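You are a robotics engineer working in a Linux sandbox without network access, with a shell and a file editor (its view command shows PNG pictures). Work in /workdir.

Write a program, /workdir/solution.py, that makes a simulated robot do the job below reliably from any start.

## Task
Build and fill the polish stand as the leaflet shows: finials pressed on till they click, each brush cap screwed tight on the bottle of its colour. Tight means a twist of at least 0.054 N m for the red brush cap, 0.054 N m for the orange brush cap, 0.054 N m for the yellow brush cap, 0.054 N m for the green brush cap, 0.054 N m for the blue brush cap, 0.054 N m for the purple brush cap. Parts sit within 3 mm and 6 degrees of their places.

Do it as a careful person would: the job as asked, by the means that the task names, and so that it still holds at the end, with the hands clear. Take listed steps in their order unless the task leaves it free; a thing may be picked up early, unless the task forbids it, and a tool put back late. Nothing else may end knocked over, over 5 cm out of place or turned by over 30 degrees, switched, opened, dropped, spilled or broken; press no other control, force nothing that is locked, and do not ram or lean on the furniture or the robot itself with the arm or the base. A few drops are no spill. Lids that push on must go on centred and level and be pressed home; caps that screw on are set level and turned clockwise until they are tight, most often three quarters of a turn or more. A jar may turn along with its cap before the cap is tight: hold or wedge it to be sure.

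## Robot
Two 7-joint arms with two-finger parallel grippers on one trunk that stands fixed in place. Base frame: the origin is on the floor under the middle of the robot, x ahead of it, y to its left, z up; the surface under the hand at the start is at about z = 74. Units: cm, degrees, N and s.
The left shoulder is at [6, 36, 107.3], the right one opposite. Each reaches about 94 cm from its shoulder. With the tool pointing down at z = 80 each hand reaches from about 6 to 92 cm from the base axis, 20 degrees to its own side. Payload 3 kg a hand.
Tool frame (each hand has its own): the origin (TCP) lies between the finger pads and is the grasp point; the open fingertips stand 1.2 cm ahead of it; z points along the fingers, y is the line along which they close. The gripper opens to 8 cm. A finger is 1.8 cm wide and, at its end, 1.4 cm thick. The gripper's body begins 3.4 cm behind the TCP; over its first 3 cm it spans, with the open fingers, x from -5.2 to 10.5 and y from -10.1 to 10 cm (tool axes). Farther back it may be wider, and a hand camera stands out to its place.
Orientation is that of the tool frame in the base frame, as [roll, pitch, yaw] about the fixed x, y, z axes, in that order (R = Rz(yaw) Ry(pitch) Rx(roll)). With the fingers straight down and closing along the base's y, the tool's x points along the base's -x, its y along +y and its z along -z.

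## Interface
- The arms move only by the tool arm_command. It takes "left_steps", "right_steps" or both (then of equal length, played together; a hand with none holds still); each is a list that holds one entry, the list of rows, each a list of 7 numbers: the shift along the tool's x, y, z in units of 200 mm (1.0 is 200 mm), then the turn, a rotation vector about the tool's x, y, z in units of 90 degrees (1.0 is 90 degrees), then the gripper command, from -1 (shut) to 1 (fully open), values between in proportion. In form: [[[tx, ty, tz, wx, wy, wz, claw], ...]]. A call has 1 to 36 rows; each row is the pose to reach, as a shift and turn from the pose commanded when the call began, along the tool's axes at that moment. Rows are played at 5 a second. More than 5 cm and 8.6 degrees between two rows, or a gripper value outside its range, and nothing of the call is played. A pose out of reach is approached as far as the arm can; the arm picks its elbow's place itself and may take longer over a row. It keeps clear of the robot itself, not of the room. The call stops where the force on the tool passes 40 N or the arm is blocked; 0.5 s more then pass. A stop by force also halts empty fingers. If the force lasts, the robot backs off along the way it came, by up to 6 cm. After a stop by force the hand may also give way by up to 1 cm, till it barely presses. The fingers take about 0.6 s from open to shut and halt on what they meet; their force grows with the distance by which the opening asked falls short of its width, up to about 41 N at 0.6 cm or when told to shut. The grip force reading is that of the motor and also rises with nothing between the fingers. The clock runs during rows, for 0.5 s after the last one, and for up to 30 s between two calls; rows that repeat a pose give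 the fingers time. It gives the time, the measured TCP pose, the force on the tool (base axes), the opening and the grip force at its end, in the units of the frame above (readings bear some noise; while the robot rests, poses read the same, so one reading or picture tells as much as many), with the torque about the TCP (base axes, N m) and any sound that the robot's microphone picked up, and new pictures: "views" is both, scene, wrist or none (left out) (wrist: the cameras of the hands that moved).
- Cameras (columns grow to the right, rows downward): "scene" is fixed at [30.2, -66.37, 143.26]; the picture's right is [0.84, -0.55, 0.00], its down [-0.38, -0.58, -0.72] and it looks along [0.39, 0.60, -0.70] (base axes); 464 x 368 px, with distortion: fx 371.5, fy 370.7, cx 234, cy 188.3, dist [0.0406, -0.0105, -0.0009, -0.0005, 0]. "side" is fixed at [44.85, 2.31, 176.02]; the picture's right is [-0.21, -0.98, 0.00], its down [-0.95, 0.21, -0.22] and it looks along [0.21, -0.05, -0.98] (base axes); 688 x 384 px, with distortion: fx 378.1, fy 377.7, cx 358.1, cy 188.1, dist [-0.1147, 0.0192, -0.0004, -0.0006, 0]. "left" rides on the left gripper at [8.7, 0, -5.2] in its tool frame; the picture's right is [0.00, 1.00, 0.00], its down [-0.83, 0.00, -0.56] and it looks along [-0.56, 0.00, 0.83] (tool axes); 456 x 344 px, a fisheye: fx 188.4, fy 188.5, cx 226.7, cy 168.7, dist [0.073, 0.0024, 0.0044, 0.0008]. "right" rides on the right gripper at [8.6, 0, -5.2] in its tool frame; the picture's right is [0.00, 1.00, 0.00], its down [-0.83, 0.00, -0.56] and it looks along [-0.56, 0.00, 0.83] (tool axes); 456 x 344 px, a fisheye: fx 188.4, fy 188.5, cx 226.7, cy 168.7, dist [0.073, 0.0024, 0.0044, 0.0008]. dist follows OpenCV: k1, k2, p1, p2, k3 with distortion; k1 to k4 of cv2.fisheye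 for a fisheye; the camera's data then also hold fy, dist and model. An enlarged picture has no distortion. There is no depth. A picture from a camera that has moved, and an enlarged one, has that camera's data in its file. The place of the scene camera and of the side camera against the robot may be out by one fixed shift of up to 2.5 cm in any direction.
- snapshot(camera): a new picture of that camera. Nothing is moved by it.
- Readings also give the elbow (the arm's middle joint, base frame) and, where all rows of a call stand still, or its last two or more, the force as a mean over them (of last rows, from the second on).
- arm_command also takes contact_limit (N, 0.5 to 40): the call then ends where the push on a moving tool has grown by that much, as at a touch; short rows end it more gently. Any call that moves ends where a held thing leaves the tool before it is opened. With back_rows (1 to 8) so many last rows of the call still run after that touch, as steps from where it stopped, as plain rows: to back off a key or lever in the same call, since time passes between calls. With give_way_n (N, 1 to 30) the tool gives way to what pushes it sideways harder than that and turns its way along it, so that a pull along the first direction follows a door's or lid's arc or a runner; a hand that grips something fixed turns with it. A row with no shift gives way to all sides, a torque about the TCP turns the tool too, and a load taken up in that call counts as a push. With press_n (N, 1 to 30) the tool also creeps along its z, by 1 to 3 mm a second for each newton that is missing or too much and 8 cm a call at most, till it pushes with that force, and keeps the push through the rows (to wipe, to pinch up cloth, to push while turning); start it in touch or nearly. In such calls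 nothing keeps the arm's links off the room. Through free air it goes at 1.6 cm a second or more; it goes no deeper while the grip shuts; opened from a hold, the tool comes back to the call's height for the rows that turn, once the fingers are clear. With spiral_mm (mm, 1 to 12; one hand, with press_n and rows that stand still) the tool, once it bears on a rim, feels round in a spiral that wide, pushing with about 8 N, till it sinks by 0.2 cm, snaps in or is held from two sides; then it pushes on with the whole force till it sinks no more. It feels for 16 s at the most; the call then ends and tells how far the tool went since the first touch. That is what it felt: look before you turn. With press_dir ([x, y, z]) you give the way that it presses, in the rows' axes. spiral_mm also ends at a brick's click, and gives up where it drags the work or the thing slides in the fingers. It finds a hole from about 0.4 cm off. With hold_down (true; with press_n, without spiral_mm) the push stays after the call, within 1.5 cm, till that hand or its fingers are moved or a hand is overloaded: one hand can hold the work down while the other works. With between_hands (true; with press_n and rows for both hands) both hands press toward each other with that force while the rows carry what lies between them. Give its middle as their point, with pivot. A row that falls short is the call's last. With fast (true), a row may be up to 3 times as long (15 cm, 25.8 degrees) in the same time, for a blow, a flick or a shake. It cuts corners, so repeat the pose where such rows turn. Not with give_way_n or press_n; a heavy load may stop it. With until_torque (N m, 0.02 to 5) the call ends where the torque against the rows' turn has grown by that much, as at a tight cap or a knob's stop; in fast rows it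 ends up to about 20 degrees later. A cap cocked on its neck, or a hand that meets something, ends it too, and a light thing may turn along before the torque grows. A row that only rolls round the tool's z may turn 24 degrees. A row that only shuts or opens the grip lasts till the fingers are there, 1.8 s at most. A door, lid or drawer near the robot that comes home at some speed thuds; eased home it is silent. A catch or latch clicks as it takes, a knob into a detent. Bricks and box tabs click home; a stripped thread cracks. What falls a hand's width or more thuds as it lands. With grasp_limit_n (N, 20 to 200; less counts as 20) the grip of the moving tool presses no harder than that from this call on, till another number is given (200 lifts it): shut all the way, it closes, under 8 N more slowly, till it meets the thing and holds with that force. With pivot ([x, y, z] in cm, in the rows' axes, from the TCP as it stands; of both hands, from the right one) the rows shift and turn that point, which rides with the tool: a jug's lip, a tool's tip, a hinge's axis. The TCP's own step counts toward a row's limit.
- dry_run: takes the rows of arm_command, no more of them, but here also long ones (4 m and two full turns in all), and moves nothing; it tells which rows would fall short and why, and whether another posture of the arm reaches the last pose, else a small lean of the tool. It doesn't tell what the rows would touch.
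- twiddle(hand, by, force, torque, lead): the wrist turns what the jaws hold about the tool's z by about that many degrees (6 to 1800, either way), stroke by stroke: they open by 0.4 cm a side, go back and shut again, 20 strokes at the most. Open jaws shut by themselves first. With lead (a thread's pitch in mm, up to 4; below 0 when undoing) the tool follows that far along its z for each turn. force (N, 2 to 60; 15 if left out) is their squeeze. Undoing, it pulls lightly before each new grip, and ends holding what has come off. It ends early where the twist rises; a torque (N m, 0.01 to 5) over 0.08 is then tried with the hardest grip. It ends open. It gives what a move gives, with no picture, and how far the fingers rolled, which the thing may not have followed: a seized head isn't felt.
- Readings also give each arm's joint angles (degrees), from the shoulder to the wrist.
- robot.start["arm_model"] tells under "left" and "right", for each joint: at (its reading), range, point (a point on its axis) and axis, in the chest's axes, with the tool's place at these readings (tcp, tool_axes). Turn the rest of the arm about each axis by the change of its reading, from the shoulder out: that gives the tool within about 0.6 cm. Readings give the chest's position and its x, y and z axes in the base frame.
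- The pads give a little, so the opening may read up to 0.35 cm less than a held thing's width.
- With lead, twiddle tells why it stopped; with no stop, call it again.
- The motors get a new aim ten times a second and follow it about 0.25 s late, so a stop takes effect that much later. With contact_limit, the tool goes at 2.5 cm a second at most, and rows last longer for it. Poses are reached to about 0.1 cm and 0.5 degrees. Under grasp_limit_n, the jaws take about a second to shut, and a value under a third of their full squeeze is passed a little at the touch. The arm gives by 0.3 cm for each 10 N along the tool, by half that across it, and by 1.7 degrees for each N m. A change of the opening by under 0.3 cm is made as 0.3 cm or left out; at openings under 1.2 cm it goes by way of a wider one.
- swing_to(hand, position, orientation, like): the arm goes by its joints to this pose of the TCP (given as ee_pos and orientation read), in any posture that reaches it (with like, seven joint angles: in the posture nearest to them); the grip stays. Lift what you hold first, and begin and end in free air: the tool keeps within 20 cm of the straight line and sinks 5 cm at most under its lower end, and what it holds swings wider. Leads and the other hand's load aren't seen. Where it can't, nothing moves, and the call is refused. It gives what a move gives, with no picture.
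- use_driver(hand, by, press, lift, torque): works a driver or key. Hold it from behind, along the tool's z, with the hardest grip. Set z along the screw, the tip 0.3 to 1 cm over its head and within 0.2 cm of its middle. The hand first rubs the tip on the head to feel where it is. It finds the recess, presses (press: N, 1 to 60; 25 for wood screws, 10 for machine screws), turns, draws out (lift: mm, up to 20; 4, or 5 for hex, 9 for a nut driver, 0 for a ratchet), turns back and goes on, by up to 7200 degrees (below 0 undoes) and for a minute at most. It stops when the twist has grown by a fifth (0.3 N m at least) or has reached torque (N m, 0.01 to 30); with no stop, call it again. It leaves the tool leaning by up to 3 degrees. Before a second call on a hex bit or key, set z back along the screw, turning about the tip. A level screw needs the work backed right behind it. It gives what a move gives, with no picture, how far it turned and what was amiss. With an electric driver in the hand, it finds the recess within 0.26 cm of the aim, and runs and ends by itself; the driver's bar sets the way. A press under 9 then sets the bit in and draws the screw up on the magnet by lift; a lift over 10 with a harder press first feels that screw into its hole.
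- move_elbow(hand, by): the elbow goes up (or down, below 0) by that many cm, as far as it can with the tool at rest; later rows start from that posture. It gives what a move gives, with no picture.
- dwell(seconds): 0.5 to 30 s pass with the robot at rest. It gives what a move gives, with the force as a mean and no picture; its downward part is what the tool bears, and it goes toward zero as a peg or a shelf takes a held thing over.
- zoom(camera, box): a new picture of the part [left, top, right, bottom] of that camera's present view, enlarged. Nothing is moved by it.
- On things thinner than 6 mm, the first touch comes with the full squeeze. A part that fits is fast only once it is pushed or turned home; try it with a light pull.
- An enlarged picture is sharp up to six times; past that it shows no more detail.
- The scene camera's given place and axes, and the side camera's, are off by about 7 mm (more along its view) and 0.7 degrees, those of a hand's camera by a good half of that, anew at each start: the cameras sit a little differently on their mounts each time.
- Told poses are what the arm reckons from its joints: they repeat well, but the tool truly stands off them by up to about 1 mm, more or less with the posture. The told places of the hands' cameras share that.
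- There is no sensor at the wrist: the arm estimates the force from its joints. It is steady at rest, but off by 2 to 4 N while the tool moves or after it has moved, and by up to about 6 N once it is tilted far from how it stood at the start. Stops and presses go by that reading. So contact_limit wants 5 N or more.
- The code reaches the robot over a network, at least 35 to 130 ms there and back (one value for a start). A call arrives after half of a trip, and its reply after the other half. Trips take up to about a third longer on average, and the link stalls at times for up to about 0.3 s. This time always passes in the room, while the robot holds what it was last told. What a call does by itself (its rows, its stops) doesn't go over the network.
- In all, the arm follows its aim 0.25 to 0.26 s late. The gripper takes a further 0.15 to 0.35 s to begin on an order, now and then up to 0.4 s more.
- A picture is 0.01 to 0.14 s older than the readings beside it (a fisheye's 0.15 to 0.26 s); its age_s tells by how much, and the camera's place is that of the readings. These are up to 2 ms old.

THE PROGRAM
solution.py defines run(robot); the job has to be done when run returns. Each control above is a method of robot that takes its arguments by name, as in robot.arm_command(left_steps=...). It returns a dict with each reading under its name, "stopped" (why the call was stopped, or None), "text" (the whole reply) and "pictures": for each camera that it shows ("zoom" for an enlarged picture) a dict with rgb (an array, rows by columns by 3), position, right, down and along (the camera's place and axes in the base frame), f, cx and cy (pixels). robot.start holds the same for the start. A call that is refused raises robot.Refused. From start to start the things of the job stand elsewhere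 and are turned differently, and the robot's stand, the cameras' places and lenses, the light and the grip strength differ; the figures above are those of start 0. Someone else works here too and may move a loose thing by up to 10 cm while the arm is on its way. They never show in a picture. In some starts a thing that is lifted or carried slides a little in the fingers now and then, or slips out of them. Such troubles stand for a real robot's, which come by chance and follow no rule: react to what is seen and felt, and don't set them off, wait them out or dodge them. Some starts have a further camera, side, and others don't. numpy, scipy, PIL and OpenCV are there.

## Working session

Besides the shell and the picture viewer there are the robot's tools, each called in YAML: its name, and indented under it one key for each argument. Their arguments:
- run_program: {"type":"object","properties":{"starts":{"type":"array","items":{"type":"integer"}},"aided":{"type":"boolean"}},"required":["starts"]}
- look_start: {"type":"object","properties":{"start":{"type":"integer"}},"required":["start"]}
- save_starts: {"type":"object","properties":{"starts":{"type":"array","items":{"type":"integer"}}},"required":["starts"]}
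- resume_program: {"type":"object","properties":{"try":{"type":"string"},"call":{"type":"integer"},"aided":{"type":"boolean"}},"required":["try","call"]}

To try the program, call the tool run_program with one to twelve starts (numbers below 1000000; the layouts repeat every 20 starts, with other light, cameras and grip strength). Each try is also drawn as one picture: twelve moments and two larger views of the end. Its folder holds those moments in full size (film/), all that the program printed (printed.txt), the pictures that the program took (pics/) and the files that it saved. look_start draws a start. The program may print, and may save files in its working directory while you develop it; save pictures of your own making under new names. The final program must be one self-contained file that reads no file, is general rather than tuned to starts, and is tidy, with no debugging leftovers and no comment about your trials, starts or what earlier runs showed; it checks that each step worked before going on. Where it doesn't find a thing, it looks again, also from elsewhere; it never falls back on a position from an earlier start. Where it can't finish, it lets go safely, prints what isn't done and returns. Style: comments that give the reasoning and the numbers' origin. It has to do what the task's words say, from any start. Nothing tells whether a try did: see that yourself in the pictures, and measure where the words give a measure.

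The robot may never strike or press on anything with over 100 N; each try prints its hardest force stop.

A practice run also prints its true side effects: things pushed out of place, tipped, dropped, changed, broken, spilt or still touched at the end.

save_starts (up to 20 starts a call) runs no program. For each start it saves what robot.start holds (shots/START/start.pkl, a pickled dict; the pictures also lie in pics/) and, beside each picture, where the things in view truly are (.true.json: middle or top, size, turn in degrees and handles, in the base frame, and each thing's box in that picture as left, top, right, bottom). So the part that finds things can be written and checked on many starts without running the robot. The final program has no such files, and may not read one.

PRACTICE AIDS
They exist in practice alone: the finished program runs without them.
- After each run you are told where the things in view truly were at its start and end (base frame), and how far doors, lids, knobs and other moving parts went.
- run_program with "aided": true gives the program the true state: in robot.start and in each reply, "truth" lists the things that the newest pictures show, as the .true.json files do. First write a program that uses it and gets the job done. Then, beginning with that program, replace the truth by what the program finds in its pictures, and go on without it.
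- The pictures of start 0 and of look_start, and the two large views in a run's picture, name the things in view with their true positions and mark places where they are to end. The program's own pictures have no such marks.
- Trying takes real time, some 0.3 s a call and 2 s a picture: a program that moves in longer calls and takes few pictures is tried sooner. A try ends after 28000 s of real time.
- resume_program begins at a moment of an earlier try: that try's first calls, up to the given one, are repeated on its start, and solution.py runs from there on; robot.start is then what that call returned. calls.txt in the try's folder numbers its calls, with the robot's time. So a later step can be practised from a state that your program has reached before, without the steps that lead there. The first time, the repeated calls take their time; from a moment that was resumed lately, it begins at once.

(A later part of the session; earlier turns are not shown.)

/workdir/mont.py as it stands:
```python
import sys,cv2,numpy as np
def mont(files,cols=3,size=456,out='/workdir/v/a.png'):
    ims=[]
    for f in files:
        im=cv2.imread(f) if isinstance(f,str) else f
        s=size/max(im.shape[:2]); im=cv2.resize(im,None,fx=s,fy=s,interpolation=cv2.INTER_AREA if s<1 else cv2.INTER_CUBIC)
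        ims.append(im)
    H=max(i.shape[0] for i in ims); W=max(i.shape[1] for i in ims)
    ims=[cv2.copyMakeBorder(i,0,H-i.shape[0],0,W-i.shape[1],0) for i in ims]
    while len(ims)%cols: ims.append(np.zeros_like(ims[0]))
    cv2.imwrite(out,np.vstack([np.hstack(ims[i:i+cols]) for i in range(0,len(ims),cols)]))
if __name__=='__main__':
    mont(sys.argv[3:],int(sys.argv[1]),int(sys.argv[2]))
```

run_program:
  starts: [2,41]

```text
start 2: the program ran to its end; ended at 82 s after 39 calls; force stops 0; side effects: ps riser is still touched; picture: runs/011_start2/film.png
truly, at the start (base frame, cm): marble slab middle [67.9, -20.0, 78.0], turned -93.0 degrees; riser block middle [78.4, -48.5, 75.7], turned -90.0 degrees; well bar middle [47.4, -37.0, 74.7], turned -93.0 degrees; well bar middle [60.5, -47.7, 74.7], turned -60.0 degrees; colour sign middle [81.3, 2.8, 82.6], turned -89.0 degrees; red polish bottle middle [65.1, -3.7, 76.3], turned -123.0 degrees; orange polish bottle middle [50.3, -7.4, 76.3], turned -122.0 degrees; yellow polish bottle middle [67.2, 18.8, 76.3], turned -69.0 degrees; green polish bottle middle [66.0, 9.4, 76.3], turned -126.0 degrees; blue polish bottle middle [49.2, 4.4, 76.3], turned -94.0 degrees; purple polish bottle middle [55.7, -1.2, 76.3], turned -63.0 degrees; brass finial middle [79.1, -17.2, 74.9], turned -115.0 degrees; brass finial middle [79.3, -22.1, 74.9], turned -89.0 degrees; red brush cap middle [74.2, 13.4, 77.8], turned -88.0 degrees; orange brush cap middle [74.6, 0.8, 77.8], turned -88.0 degrees; yellow brush cap middle [73.8, 21.8, 77.8], turned -88.0 degrees
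truly, at the end (base frame, cm): marble slab middle [67.9, -20.0, 78.0], turned -93.0 degrees; riser block middle [69.1, -20.0, 80.2], turned -93.0 degrees; well bar middle [47.4, -37.0, 74.7], turned -93.0 degrees; well bar middle [60.5, -47.7, 74.7], turned -60.0 degrees; colour sign middle [81.3, 2.8, 82.6], turned -89.0 degrees; red polish bottle middle [65.1, -3.7, 76.3], turned -123.0 degrees; orange polish bottle middle [50.3, -7.4, 76.3], turned -122.0 degrees; yellow polish bottle middle [67.2, 18.8, 76.3], turned -69.0 degrees; green polish bottle middle [66.0, 9.4, 76.3], turned -126.0 degrees; blue polish bottle middle [49.2, 4.4, 76.3], turned -94.0 degrees; purple polish bottle middle [55.7, -1.2, 76.3], turned -63.0 degrees; brass finial middle [79.1, -17.2, 74.9], turned -115.0 degrees; brass finial middle [79.3, -22.1, 74.9], turned -89.0 degrees; red brush cap middle [74.2, 13.4, 77.8], turned -88.0 degrees; orange brush cap middle [74.6, 0.8, 77.8], turned -88.0 degrees; yellow brush cap middle [73.8, 21.8, 77.8], turned -88.0 degrees
[array([-0.28,  0.1 ,  0.33,  0.22,  0.07,  0.09]), array([-0.42,  0.54, -0.33, -0.19,  0.3 , -0.06])]
riser right [  0.86  -0.     2.58 177.27  -0.    31.26] 0.5 0.0s
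riser left [ 0.07 -0.02  2.27  0.31 -0.08 -0.17] stopped in row 18 (right hand): the force on the tool changed by as much as was asked; the commanded pose now lies on the row's line, as far along as the tool got

start 41: the program ran to its end; ended at 78 s after 39 calls; force stops 0; side effects: ps riser is still touched; picture: runs/011_start41/film.png
truly, at the start (base frame, cm): marble slab middle [62.9, -17.1, 78.0], turned -93.0 degrees; riser block middle [74.5, -42.4, 75.7], turned -83.0 degrees; well bar middle [47.7, -39.9, 74.7], turned -85.0 degrees; well bar middle [59.2, -44.2, 74.7], turned -77.0 degrees; colour sign middle [83.3, 3.1, 82.6], turned -108.0 degrees; red polish bottle middle [63.9, 10.6, 76.3], turned -105.0 degrees; orange polish bottle middle [51.1, -2.0, 76.3], turned -100.0 degrees; yellow polish bottle middle [54.6, 15.8, 76.3], turned -116.0 degrees; green polish bottle middle [47.6, 17.1, 76.3], turned -62.0 degrees; blue polish bottle middle [57.2, -1.1, 76.3], turned -111.0 degrees; purple polish bottle middle [62.8, 1.4, 76.3], turned -112.0 degrees; brass finial middle [79.8, -21.5, 74.9], turned -69.0 degrees; brass finial middle [82.2, -13.7, 74.9], turned -92.0 degrees; red brush cap middle [73.3, 15.3, 77.8], turned -90.0 degrees; orange brush cap middle [73.4, 2.7, 77.8], turned -90.0 degrees; yellow brush cap middle [73.2, 23.7, 77.8], turned -90.0 degrees
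truly, at the end (base frame, cm): marble slab middle [62.9, -17.1, 78.0], turned -93.0 degrees; riser block middle [64.1, -16.0, 83.7], turned -93.0 degrees; well bar middle [47.7, -39.9, 74.7], turned -85.0 degrees; well bar middle [59.2, -44.2, 74.7], turned -77.0 degrees; colour sign middle [83.3, 3.1, 82.6], turned -108.0 degrees; red polish bottle middle [63.9, 10.6, 76.3], turned -105.0 degrees; orange polish bottle middle [51.1, -2.0, 76.3], turned -100.0 degrees; yellow polish bottle middle [54.6, 15.8, 76.3], turned -116.0 degrees; green polish bottle middle [47.6, 17.1, 76.3], turned -62.0 degrees; blue polish bottle middle [57.2, -1.1, 76.3], turned -111.0 degrees; purple polish bottle middle [62.8, 1.4, 76.3], turned -112.0 degrees; brass finial middle [79.8, -21.5, 74.9], turned -69.0 degrees; brass finial middle [82.2, -13.7, 74.9], turned -92.0 degrees; red brush cap middle [73.3, 15.3, 77.8], turned -90.0 degrees; orange brush cap middle [73.4, 2.7, 77.8], turned -90.0 degrees; yellow brush cap middle [73.2, 23.7, 77.8], turned -90.0 degrees
[array([-0.12,  0.04,  0.37, -0.01, -0.23,  0.19]), array([ 0.12, -0.02,  0.62,  0.38,  0.44, -0.07])]
riser right [  0.86  -0.     2.58 177.27  -0.    31.26] 0.5 0.0s
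riser left [ 0.03  0.    5.74 -0.02 -0.23 -0.25] stopped in row 5 (right hand): the force on the tool changed by as much as was asked; the commanded pose now lies on the row's line, as far along as the tool got
```

```bash
cd /workdir; cat runs/011_start2/log.txt | cut -c1-260 | tail -42; tail -16 runs/011_start41/log.txt | cut -c1-260; python3 mont.py 4 456 runs/011_start2/o*.jpg runs/011_start41/o*.jpg
```

```text
20 46 l  13  [59.39, 4.49, 96.31] [179.6, -24.8, -119.8] F [-1.0, -1.1, -1.1] g 8.0 0.1 
22 50 l  17  [42.36, 9.49, 96.81] [179.9, 15.0, 159.9] F [0.3, -0.1, -0.6] g 8.0 0.1 
24 54 l  15  [59.85, 9.4, 95.96] [-179.8, -5.1, 80.1] F [0.5, -0.3, 0.5] g 8.0 0.3 
   slab (array([ 67.88, -19.95,  74.  ]), -92.6)
   leaflet (array([ 87.42, -34.14,  74.3 ]), -78.9)
   sign (array([81.31,  2.9 , 74.4 ]), -88.7)
   holder (array([81.29,  2.91, 74.  ]), -88.8)
   riser (array([ 78.42, -48.41,  74.  ]), -89.8)
   well bar (array([ 60.57, -47.58,  74.  ]), -60.1)
   well bar (array([ 47.33, -36.98,  74.  ]), -92.7)
   red bottle (array([65.03, -3.68, 74.  ]), 56.8)
   orange bottle (array([50.31, -7.36, 74.  ]), 58.6)
   yellow bottle (array([67.18, 18.86, 74.  ]), 21.2)
   green bottle (array([65.97,  9.49, 74.  ]), 53.6)
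   blue bottle (array([49.16,  4.47, 74.  ]), -4.0)
   purple bottle (array([55.67, -1.1 , 74.  ]), 27.2)
   red cap (array([74.13, 13.51, 77.4 ]), -0.0)
   orange cap (array([74.6 ,  0.91, 77.4 ]), 0.0)
   yellow cap (array([73.79, 21.93, 77.4 ]), -0.0)
   green cap (array([74.47,  5.1 , 77.4 ]), 0.0)
   blue cap (array([73.97, 17.72, 77.4 ]), -0.0)
   purple cap (array([74.3,  9.3, 77.4]), -0.0)
   rack (array([74.22, 11.4 , 74.  ]), 92.2)
   finial (array([ 79.13, -17.13,  74.  ]), 0.0)
   finial (array([ 79.27, -22.02,  74.  ]), -0.0)
== saved survey call 25
## [array([-0.28,  0.1 ,  0.33,  0.22,  0.07,  0.09]), array([-0.42,  0.54, -0.33, -0.19,  0.3 , -0.06])]
## riser right [  0.86  -0.     2.58 177.27  -0.    31.26] 0.5 0.0s
26 61 l  16  [45.99, 51.99, 106.03] [-179.8, 0.0, 179.9] F [0.1, -0.7, 0.3] g 8.0 0.0 
27 63 r  2  [45.96, -51.99, 105.99] [179.8, 0.1, 179.7] F [-1.0, 0.8, 0.4] g 5.8 0.1 
28 66 r  16  [78.45, -49.33, 82.58] [179.8, -19.8, -89.7] F [-0.2, 0.2, 0.1] g 5.8 0.0 
   measure [12] sag [ 0.02 -0.    0.  ] riser 0.98/99 [-0.09 -0.04 -0.12]
30 70 r  14 {'contact_limit': 8} [78.39, -49.18, 76.61] [179.9, -19.8, -89.7] F [-0.2, 0.5, 1.1] g 5.8 0.0 
   measure [12, 13] sag [-0.01 -0.    0.  ] riser 0.98/162 [0.01 0.01 0.06]
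32 71 r  2  [78.4, -49.18, 76.62] [179.7, -19.8, -89.7] F [-0.1, 0.4, 1.2] g 4.58 23.2 
33 73 r  5  [78.42, -49.18, 80.6] [179.8, -19.8, -89.7] F [-0.7, -0.2, -0.7] g 4.58 23.0 
34 74 r  2  [78.39, -49.23, 86.18] [179.8, -19.8, -89.7] F [-1.6, 0.3, -1.9] g 4.58 22.6 
35 76 r  8  [69.01, -20.94, 86.17] [-179.9, -20.1, -92.8] F [-0.8, -0.9, -2.5] g 4.58 22.6 
   measure [14, 15] sag [-0.01 -0.    0.01] riser 0.91/106 [0.18 0.02 0.07 0.18 0.27 0.15] slab 0.98/115 [-0.06  0.04  0.  ]
38 78 r  4  [69.09, -20.7, 85.04] [-179.9, -19.5, -92.7] F [-1.6, 0.1, -1.5] g 4.58 22.9 
39 82 r  20 {'contact_limit': 8} [69.07, -20.68, 81.1] [-179.9, -19.6, -92.7] F [-0.4, -0.4, -1.4] g 4.58 23.2 stopped in row 18 (right hand): the force on the tool changed by as much as was asked; the commanded pose now lies on the row's line, as far along as
## riser left [ 0.07 -0.02  2.27  0.31 -0.08 -0.17] stopped in row 18 (right hand): the force on the tool changed by as much as was asked; the commanded pose now lies on the row's line, as far along as the tool got
## [array([-0.12,  0.04,  0.37, -0.01, -0.23,  0.19]), array([ 0.12, -0.02,  0.62,  0.38,  0.44, -0.07])]
## riser right [  0.86  -0.     2.58 177.27  -0.    31.26] 0.5 0.0s
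26 60 l  16  [45.99, 52.0, 106.01] [-180.0, -0.1, -179.9] F [2.3, 0.8, -1.3] g 8.0 0.2 
27 62 r  2  [45.96, -52.0, 106.0] [180.0, 0.2, 179.9] F [-0.4, -1.5, 0.3] g 5.8 0.1 
28 66 r  17  [74.74, -44.06, 82.59] [180.0, -19.8, -82.9] F [-1.6, -1.5, 0.6] g 5.8 0.0 
   measure [12] sag [ 0.04  0.   -0.  ] riser 0.76/100 [ 0.06 -0.06  0.05]
30 69 r  14 {'contact_limit': 8} [74.68, -44.24, 76.62] [180.0, -19.8, -82.9] F [-1.3, -0.3, 2.4] g 5.8 0.1 
   measure [12, 13] sag [-0.01 -0.    0.  ] riser 0.75/162 [0.   0.01 0.04]
32 70 r  2  [74.66, -44.22, 76.61] [179.8, -19.8, -82.5] F [-2.0, -1.7, 2.5] g 4.6 40.8 
33 72 r  6  [74.68, -44.16, 80.6] [179.8, -19.8, -82.5] F [-0.5, -1.4, -0.1] g 4.6 40.6 
34 73 r  2  [74.63, -44.15, 86.08] [179.7, -19.8, -82.5] F [-1.6, -1.1, -1.7] g 4.6 41.1 
35 75 r  8  [64.03, -18.01, 86.13] [180.0, -19.6, -93.2] F [-0.3, -1.4, -2.2] g 4.6 41.0 
   measure [14, 15] sag [0.04 0.   0.01] riser 0.79/109 [ 0.1   0.03  0.03 -0.09  0.43  0.18] slab 0.99/122 [-0.16 -0.02  0.12]
38 77 r  4  [64.11, -17.79, 85.12] [-179.9, -19.7, -93.2] F [-1.2, 0.0, -1.4] g 4.6 41.3 
39 78 r  20 {'contact_limit': 8} [64.11, -17.81, 84.6] [180.0, -19.6, -93.2] F [-1.6, -0.6, 0.4] g 4.6 40.7 stopped in row 5 (right hand): the force on the tool changed by as much as was asked; the commanded pose now lies on the row's line, as far along as the
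## riser left [ 0.03  0.    5.74 -0.02 -0.23 -0.25] stopped in row 5 (right hand): the force on the tool changed by as much as was asked; the commanded pose now lies on the row's line, as far along as the tool got
```

View /workdir/v/a.png

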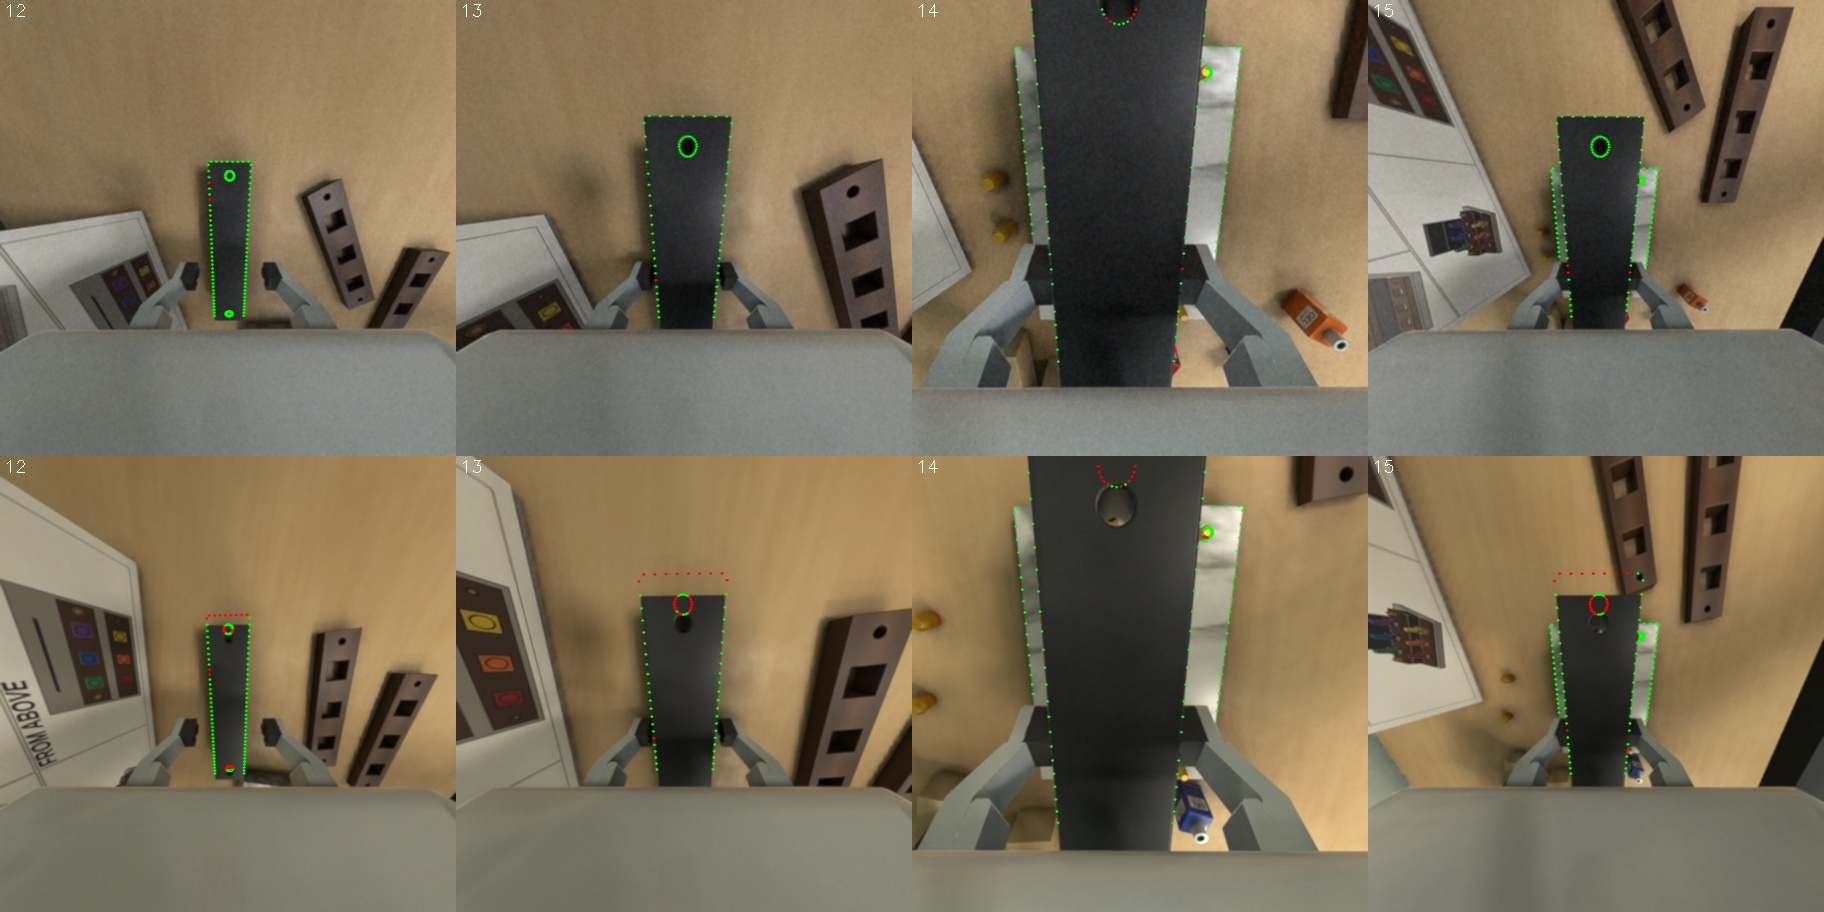

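```bash
cd /workdir && ls && wc -l src/*.py dev/*.py
```

```text
build.py
dev
mont.py
pics
reach.py
runs
shots
solution.py
src
start0
tr.py
v
    70 src/a_geometry.py
   154 src/b_shapes.py
    99 src/c_parts.py
   153 src/d_vision.py
   160 src/e_search.py
   204 src/f_arm.py
    65 src/g_plan.py
   157 src/h_scene.py
    52 src/i_job.py
    59 dev/base0.py
    26 dev/e1.py
    39 dev/e2.py
    32 dev/e3.py
    44 dev/e4.py
    20 dev/e5.py
    69 dev/hook.py
    11 dev/lf.py
    17 dev/m1.py
     9 dev/m2.py
    25 dev/m3.py
    44 dev/m4.py
   107 dev/meas.py
    32 dev/off.py
    18 dev/t1.py
    23 dev/t2.py
    55 dev/t3.py
    55 dev/t4.py
    31 dev/t5.py
    32 dev/t6.py
    28 dev/t7.py
     9 dev/x1.py
  1899 total
```

```bash
cd /workdir && cat src/a_geometry.py src/b_shapes.py src/c_parts.py
```

```text
import collections
import functools
import itertools
import math

import cv2
import numpy as np
from scipy.spatial.transform import Rotation

# ----------------------------------------------------------------------------------------------
# Poses are 4 x 4 matrices; lengths are in cm and angles in degrees throughout.
# ----------------------------------------------------------------------------------------------

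TABLE = 74.0  # height of the table top, from the task sheet
X, Y, Z = np.eye(3)


def pose(position=(0, 0, 0), rotation=np.eye(3)):
    T = np.eye(4)
    T[:3, :3], T[:3, 3] = rotation, position
    return T


def shift(x=0.0, y=0.0, z=0.0):
    return pose((x, y, z))


def turn(vector):
    """A turn given as a rotation vector."""
    return pose(rotation=Rotation.from_rotvec(vector, degrees=True).as_matrix())


def turn_of(T):
    """The rotation vector of a pose."""
    return Rotation.from_matrix(T[:3, :3]).as_rotvec(degrees=True)


def inv(T):
    return pose(-T[:3, :3].T @ T[:3, 3], T[:3, :3].T)


def apply(T, points):
    return points @ T[:3, :3].T + T[:3, 3]


def screw(step):
    """A small shift (three numbers) and turn (three more) as a pose."""
    return pose(step[:3]) @ turn(step[3:])


def unit(v):
    return v / (np.linalg.norm(v, axis=-1, keepdims=True) + 1e-12)


def norm(v):
    return float(np.linalg.norm(v))


def wrap(angle):
    return (angle + 180) % 360 - 180


def spread(low, high, step):
    """Evenly spaced values from low to high, about one step apart."""
    return np.linspace(low, high, max(2, round((high - low) / step) + 1))


def grid(*axes):
    return np.stack(np.meshgrid(*axes, indexing="ij"), -1).reshape(-1, len(axes))


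# ----------------------------------------------------------------------------------------------
# Shapes. One model per kind of thing serves for finding it, measuring it and keeping clear of it.
# ----------------------------------------------------------------------------------------------

# A solid is the room between five pairs of planes, which makes a box or an eight-sided prism.
FACES = np.array([X, Y, Z, unit(X + Y), unit(X - Y)])


class Shape:
    """Geometry in the thing's own frame: z up from its underside, x along its length.

    turns lists the turns about z that leave it looking the same; step is the spacing of the
    points that stand for its surface.
    """

    def __init__(self, turns=(0,), step=1.0):
        self.turns, self.step = turns, step
        self.centres, self.halves = np.zeros((0, 3)), np.zeros((0, 5))
        self.edges = np.zeros((0, 16))  # point, tangent, two normals, rounding, two weights, solid
        self.limbs = np.zeros((0, 8))  # axis x, y, radius, z, normal r, normal z, side, solid
        self.skin = np.zeros((0, 7))  # point, normal, solid
        self.painted = []  # the solids that have the thing's own colour

    def solid(self, centre, half, is_round=False):
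        corner = half[0] if is_round else (half[0] + half[1]) / math.sqrt(2)
        self.centres = np.vstack([self.centres, centre])
        self.halves = np.vstack([self.halves, [*half, corner, corner]])
        return self

    def _rows(self, *columns):
        count = max(len(c) for c in columns if np.ndim(c) == 2)
        columns += (len(self.centres) - 1,)
        return np.hstack([np.broadcast_to(c, (count, np.size(c) if np.ndim(c) < 2 else c.shape[1]))
                          for c in columns])

    def edge(self, points, tangent, first, second, rounding=0.0, weights=(1, 0.3)):
        """An edge between faces with these normals. Seen as an outline it is sharp; seen as a
        crease between two lit faces it is soft, hence a weight for either case."""
        core = points - rounding * (first + second)
        self.edges = np.vstack([self.edges, self._rows(core, tangent, first, second, rounding, weights)])

    def line(self, start, end, first, second, rounding=0.0, weights=(1, 0.3)):
        start, end = np.array(start, float), np.array(end, float)
        length = norm(end - start)
        inset = min(0.3, length / 4) / length  # corners are rounded, so stay off them
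        along = spread(inset, 1 - inset, 0.6 * self.step / length)[:, None]
        self.edge(start + along * (end - start), unit(end - start), first, second, rounding, weights)

    def frame(self, x, y, z, hx, hy, face=Z, outward=1, rounding=0.0, weights=(1, 0.3)):
        """The rim of a rectangle: of a block, or with outward = -1 of a hole."""
        for side, along, reach, half in ((X, Y, hx, hy), (Y, X, hy, hx)):
            for sign in (-1, 1):
                middle = np.array([x, y, z]) + sign * reach * side
                self.line(middle - half * along, middle + half * along, face, outward * sign * side,
                          rounding, weights)

    def ring(self, x, y, z, radius, face=Z, outward=1, rounding=0.0, weights=(1, 0.3)):
        """The rim of a circle; without a face it is a painted band."""
        angle = np.radians(np.arange(0, 360, 15))
        out = np.c_[np.cos(angle), np.sin(angle), 0 * angle]
        self.edge([x, y, z] + radius * out, np.cross(Z, out), out if face is None else face,
                  outward * out, rounding, weights)

    def box(self, hx, hy, bottom, top, rounding=0.1, painted=True, foot=0.3):
        half, centre = np.array([hx, hy, (top - bottom) / 2]), np.array([0, 0, (top + bottom) / 2])
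        self.solid(centre, half)
        self.painted += [len(self.centres) - 1] * painted
        self.frame(0, 0, top, hx, hy, Z, 1, rounding)
        self.frame(0, 0, bottom, hx, hy, -Z, 1, rounding, (foot, 0.3))  # shadow blurs the foot
        for sx, sy in itertools.product((-1, 1), repeat=2):
            self.line((sx * hx, sy * hy, bottom), (sx * hx, sy * hy, top), sx * X, sy * Y, rounding)
        for axis, sign in itertools.product(range(3), (-1, 1)):
            inner = np.maximum(half - 0.25, half / 2)
            spans = [[sign * half[k]] if k == axis else spread(-inner[k], inner[k], self.step)
                     for k in range(3)]
            self.skin = np.vstack([self.skin, self._rows(centre + grid(*spans), sign * FACES[axis])])
        return self

    def lathe(self, x, y, profile, rounding=0.0, painted=True, foot=0.3):
        """A round body with this profile of (radius, height), from the bottom up."""
        (low_r, bottom), (top_r, top) = profile[0], profile[-1]
        widest = max(r for r, _ in profile)
        self.solid((x, y, (top + bottom) / 2), (widest, widest, (top - bottom) / 2), True)
        self.painted += [len(self.centres) - 1] * painted
        angle = np.radians(np.arange(0, 360, 30))
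        out = np.c_[np.cos(angle), np.sin(angle), 0 * angle]
        for (r0, z0), (r1, z1) in zip(profile, profile[1:]):
            nr, nz = unit(np.array([z1 - z0, r0 - r1]))
            for f in spread(0.12, 0.88, 0.3 / (z1 - z0)):
                r, z = r0 + f * (r1 - r0), z0 + f * (z1 - z0)
                self.limbs = np.vstack([self.limbs, self._rows(x, y, r, z, nr, nz, np.array([[-1], [1]]))])
                self.skin = np.vstack([self.skin, self._rows([x, y, z] + r * out, nr * out + nz * Z)])
        self.skin = np.vstack([self.skin, self._rows([x, y, top] + 0.6 * top_r * out, Z)])
        self.ring(x, y, top, top_r, Z, 1, rounding)
        self.ring(x, y, bottom, low_r, -Z, 1, 0.0, (foot, 0.3))
        return self

    def bare(self, where):
        """Leaves out the surface points of holes and labels, where the colour is not to be seen."""
        self.skin = self.skin[~where(*self.skin[:, :3].T)]

    def outline(self, eye):
        """The edges that face an eye: points, tangents, outward normals (zero for creases),
        weights and the solid of each."""
        core, tangent, first, second = np.split(self.edges[:, :12], 4, axis=1)
        rounding, as_outline, as_crease, solid = self.edges[:, 12:].T
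        sight = unit(eye - core)
        lit_first, lit_second = (first * sight).sum(1) > 0.02, (second * sight).sum(1) > 0.02
        crease = (lit_first & lit_second)[:, None]
        middle, across = unit(first + second), unit(np.cross(tangent, sight))
        across *= np.sign((across * middle).sum(1))[:, None]
        points = core + rounding[:, None] * np.where(crease, middle, across)
        weight = np.where(crease[:, 0], as_crease, as_outline) * (lit_first | lit_second)

        # The outline of a round body runs where its normal is square to the line of sight.
        x, y, radius, z, nr, nz, side, limb_solid = self.limbs.T
        cosine = (radius - nz * (eye[2] - z) / nr) / (np.hypot(eye[0] - x, eye[1] - y) + 1e-9)
        angle = np.arctan2(eye[1] - y, eye[0] - x) + side * np.arccos(np.clip(cosine, -1, 1))
        out = np.c_[np.cos(angle), np.sin(angle), 0 * angle]
        nr, nz = nr[:, None], nz[:, None]
        result = (np.vstack([points, np.c_[x, y, z] + radius[:, None] * out]),
                  np.vstack([tangent, nr * Z - nz * out]),
                  np.vstack([across * ~crease, nr * out + nz * Z]),
                  np.r_[weight, abs(cosine) < 0.95], np.r_[solid, limb_solid].astype(int))
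        return [column[result[3] > 0] for column in result]

    def distances(self, points):
        """How far each point lies outside the shape (a little short beside corners)."""
        offsets = abs((points @ FACES.T)[:, None] - self.centres @ FACES.T)
        return (offsets - self.halves).max(2).min(1)

    def cloud(self):
        """Points all over the surface, the edges among them."""
        edges = self.edges[:, :3] + self.edges[:, 12:13] * (self.edges[:, 6:9] + self.edges[:, 9:12])
        return np.vstack([edges, self.skin[:, :3]])

    def corners(self):
        signs = grid((-1, 1), (-1, 1), (-1, 1))
        return self.centres[:, None] + signs * self.halves[:, None, :3]

    def hides(self, eye, points, own_solid=None, grow=0.06):
        """Which points it covers from the eye. The last 0.4 cm of each line of sight are left out,
        so that a thing does not hide what merely stands on it."""
        sight = points - eye
        sight = (sight - 0.4 * unit(sight)) @ FACES.T + 1e-9
        start = (self.centres - eye) @ FACES.T
        one, other = ((start + s * (self.halves + grow)) / sight[:, None] for s in (-1, 1))
        enter, leave = np.minimum(one, other).max(2), np.maximum(one, other).min(2)
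        hit = (enter < leave) & (enter < 1) & (enter > 0)
        if own_solid is not None:
            hit[np.arange(len(points)), own_solid] = False
        return hit.any(1)


# The parts' sizes were measured in enlarged pictures from the hand cameras. In the slab's frame x
# points to the right and y to the back, as one stands before the finished stand.
D = dict(slab_x=11.8, slab_y=8.0, slab_r=0.1, post_r=0.4, tip_r=0.29, tip_l=0.3, post_z=7.98, pin_z=3.89, slot_x=7.06, slot_w=0.25, slot_y=6.2,
         bar_x=11.19, bar_y=2.29, bar_r=0.09, hole=0.46, hole_r=0.05, well=1.37, well_r=0.05, bar_z=1.4, riser_z=3.4,
         fin_r=0.8, fin_z1=1.34, fin_r2=0.5, fin_z=1.82,
         bot=1.31, bot_r=0.27, bot_z=3.62, neck=0.615, bore=0.378, neck_z=4.7, lab_x=0.9, lab_0=1.92, lab_1=3.03, foot=1.29, foot_z=0.14,
         cap_r=0.9, cap_r2=0.85, cap_z=3.57, cap_rr=0.11, band=0.42, rack_x=12.7, rack_y=2.2, rack_z=3.4, rack_r=0.03,
         hold_x=8.0, hold_y=2.5, hold_z=2.95, sign_x=7.0, sign_z=16.5, sign_t=0.2)
SLAB_HEIGHT, RISER_HEIGHT, BAR_HEIGHT = 2.2, 3.4, 1.4
POST_X, POST_Y, PIN_Y, SLOT_Y = 9.8, 1.2, -5.0, 6.2
POST_TOP, PIN_TOP = 8.0, 3.9
WELL_PITCH, WELL_HALF = 6.0, 1.37
RACK_HEIGHT, RACK_PITCH = 3.4, 4.2
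ROUND = tuple(range(0, 360, 15))


def slab_shape():
    shape = Shape((0,), 1.5).box(D['slab_x'], D['slab_y'], 0, SLAB_HEIGHT, D['slab_r'])
    shape.frame(0, D['slot_y'], SLAB_HEIGHT, D['slot_x'], D['slot_w'], Z, -1, 0.0, (1, 0))
    for x, (y, top) in itertools.product((-POST_X, POST_X), ((POST_Y, D['post_z']), (PIN_Y, D['pin_z']))):
        shape.lathe(x, y, [(D['post_r'], SLAB_HEIGHT), (D['post_r'], top - D['tip_l']), (D['tip_r'], top)], painted=False)
    return shape


def beam_shape(height, wells):
    shape = Shape((0, 180), 1.0).box(D['bar_x'], D['bar_y'], 0, height, D['bar_r'])
    for x in (-POST_X, POST_X):
        shape.ring(x, 0, height, D['hole'], Z, -1, D['hole_r'], (0.5, 0.3))
    for well in wells:
        shape.frame(well, 0, height, D['well'], D['well'], Z, -1, D['well_r'])
        shape.bare(lambda x, y, z: (abs(x - well) < WELL_HALF + 0.2) & (abs(y) < WELL_HALF + 0.2))
    return shape


def finial_shape():
    return Shape(ROUND, 0.4).lathe(0, 0, [(D['fin_r'], 0), (D['fin_r'], D['fin_z1']), (D['fin_r2'], D['fin_z'])])


def bottle_shape():
    shape = Shape((0, 90, 180, 270), 0.5).box(D['bot'], D['bot'], 0, D['bot_z'], D['bot_r'], foot=0)
    shape.frame(0, 0, D['foot_z'], D['foot'], D['foot'], -Z, 1, 0.03, (0.5, 0.3))
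    for out in (X, Y, -X, -Y):
        left, right = (D['bot'] * out + s * D['lab_x'] * np.cross(Z, out) for s in (-1, 1))
        label = [left + D['lab_0'] * Z, right + D['lab_0'] * Z, right + D['lab_1'] * Z, left + D['lab_1'] * Z]
        for k in range(4):
            shape.line(label[k - 1], label[k], out, out, 0.0, (0, 1))
    shape.bare(lambda x, y, z: (abs(z - 2.5) < 0.75) | (np.hypot(x, y) < 0.8))
    shape.lathe(0, 0, [(D['neck'], D['bot_z']), (D['neck'], D['neck_z'])], painted=False)
    shape.ring(0, 0, D['neck_z'], D['bore'], Z, -1, 0.0, (1, 0.7))
    return shape


def cap_shape():
    shape = Shape(ROUND, 0.5).lathe(0, 0, [(D['cap_r'], 0), (D['cap_r2'], D['cap_z'])], D['cap_rr'])
    shape.ring(0, 0, D['band'], D['cap_r'], None, weights=(0, 0.7))
    return shape


def leaflet_shape():
    return Shape((0,), 2.0).box(21.0, 0.05, 0, 29.7, 0.0, foot=1)


def make_shapes():
    return dict(slab=slab_shape(), riser=beam_shape(D['riser_z'], ()), bar=beam_shape(D['bar_z'], (-WELL_PITCH, 0, WELL_PITCH)),
                finial=finial_shape(), bottle=bottle_shape(), cap=cap_shape(),
                rack=Shape((0, 180), 1.0).box(D['rack_x'], D['rack_y'], 0, D['rack_z'], D['rack_r']),
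                holder=Shape((0, 180), 1.0).box(D['hold_x'], D['hold_y'], 0, D['hold_z'], D['rack_r']),
                sign=Shape((0,), 1.0).box(D['sign_x'], D['sign_t'], 0, D['sign_z'], 0.03, foot=1), leaflet=leaflet_shape(),
                board=Shape((0, 180), 1.0).box(D['sign_x'], D['sign_t'], 0, 13.95, 0.03, foot=1))


SHAPES = make_shapes()


@functools.cache
def hand_shape(gap):
    """The hand in the tool frame: sizes from the task sheet, the fingers' taper from pictures."""
    shape = Shape()
    blocks = [(-2.4, 2.4, -10.1, 10.1, -6.0, -3.4), (-2.9, 2.9, -10.1, 10.1, -11.0, -6.0),  # body
              (-5.2, -2.0, -1.4, 1.4, -8.3, -4.6),  # cable block
              (7.3, 10.8, -1.3, 1.3, -8.4, -5.0), (2.0, 8.0, -1.3, 1.3, -10.3, -7.0)]  # camera, stalk
    for side in (-1, 1):
        for half, inner, outer, back, front in ((0.9, 0, 1.45, -0.75, 1.2), (1.1, 0.2, 2.0, -1.6, -0.75),
                                                (1.15, 0.3, 2.6, -3.4, -1.6)):
            blocks.append((-half, half, *sorted(side * (gap / 2 + y) for y in (inner, outer)), back, front))
    for block in np.reshape(blocks, (-1, 3, 2)):
        shape.solid(block.mean(1), (block[:, 1] - block[:, 0]) / 2)
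    return shape.solid((0, 0, -19.0), (5.0, 5.0, 8.0), True)  # wrist


class Thing:
    """Something on the table. Its pose T is None while its place is not known."""

    def __init__(self, kind, colour, name=None, T=None):
        self.kind, self.colour, self.name, self.T = kind, colour, name or kind, T
        self.shape = SHAPES[kind]
        self.base = None  # the thing that it sits on or in
```

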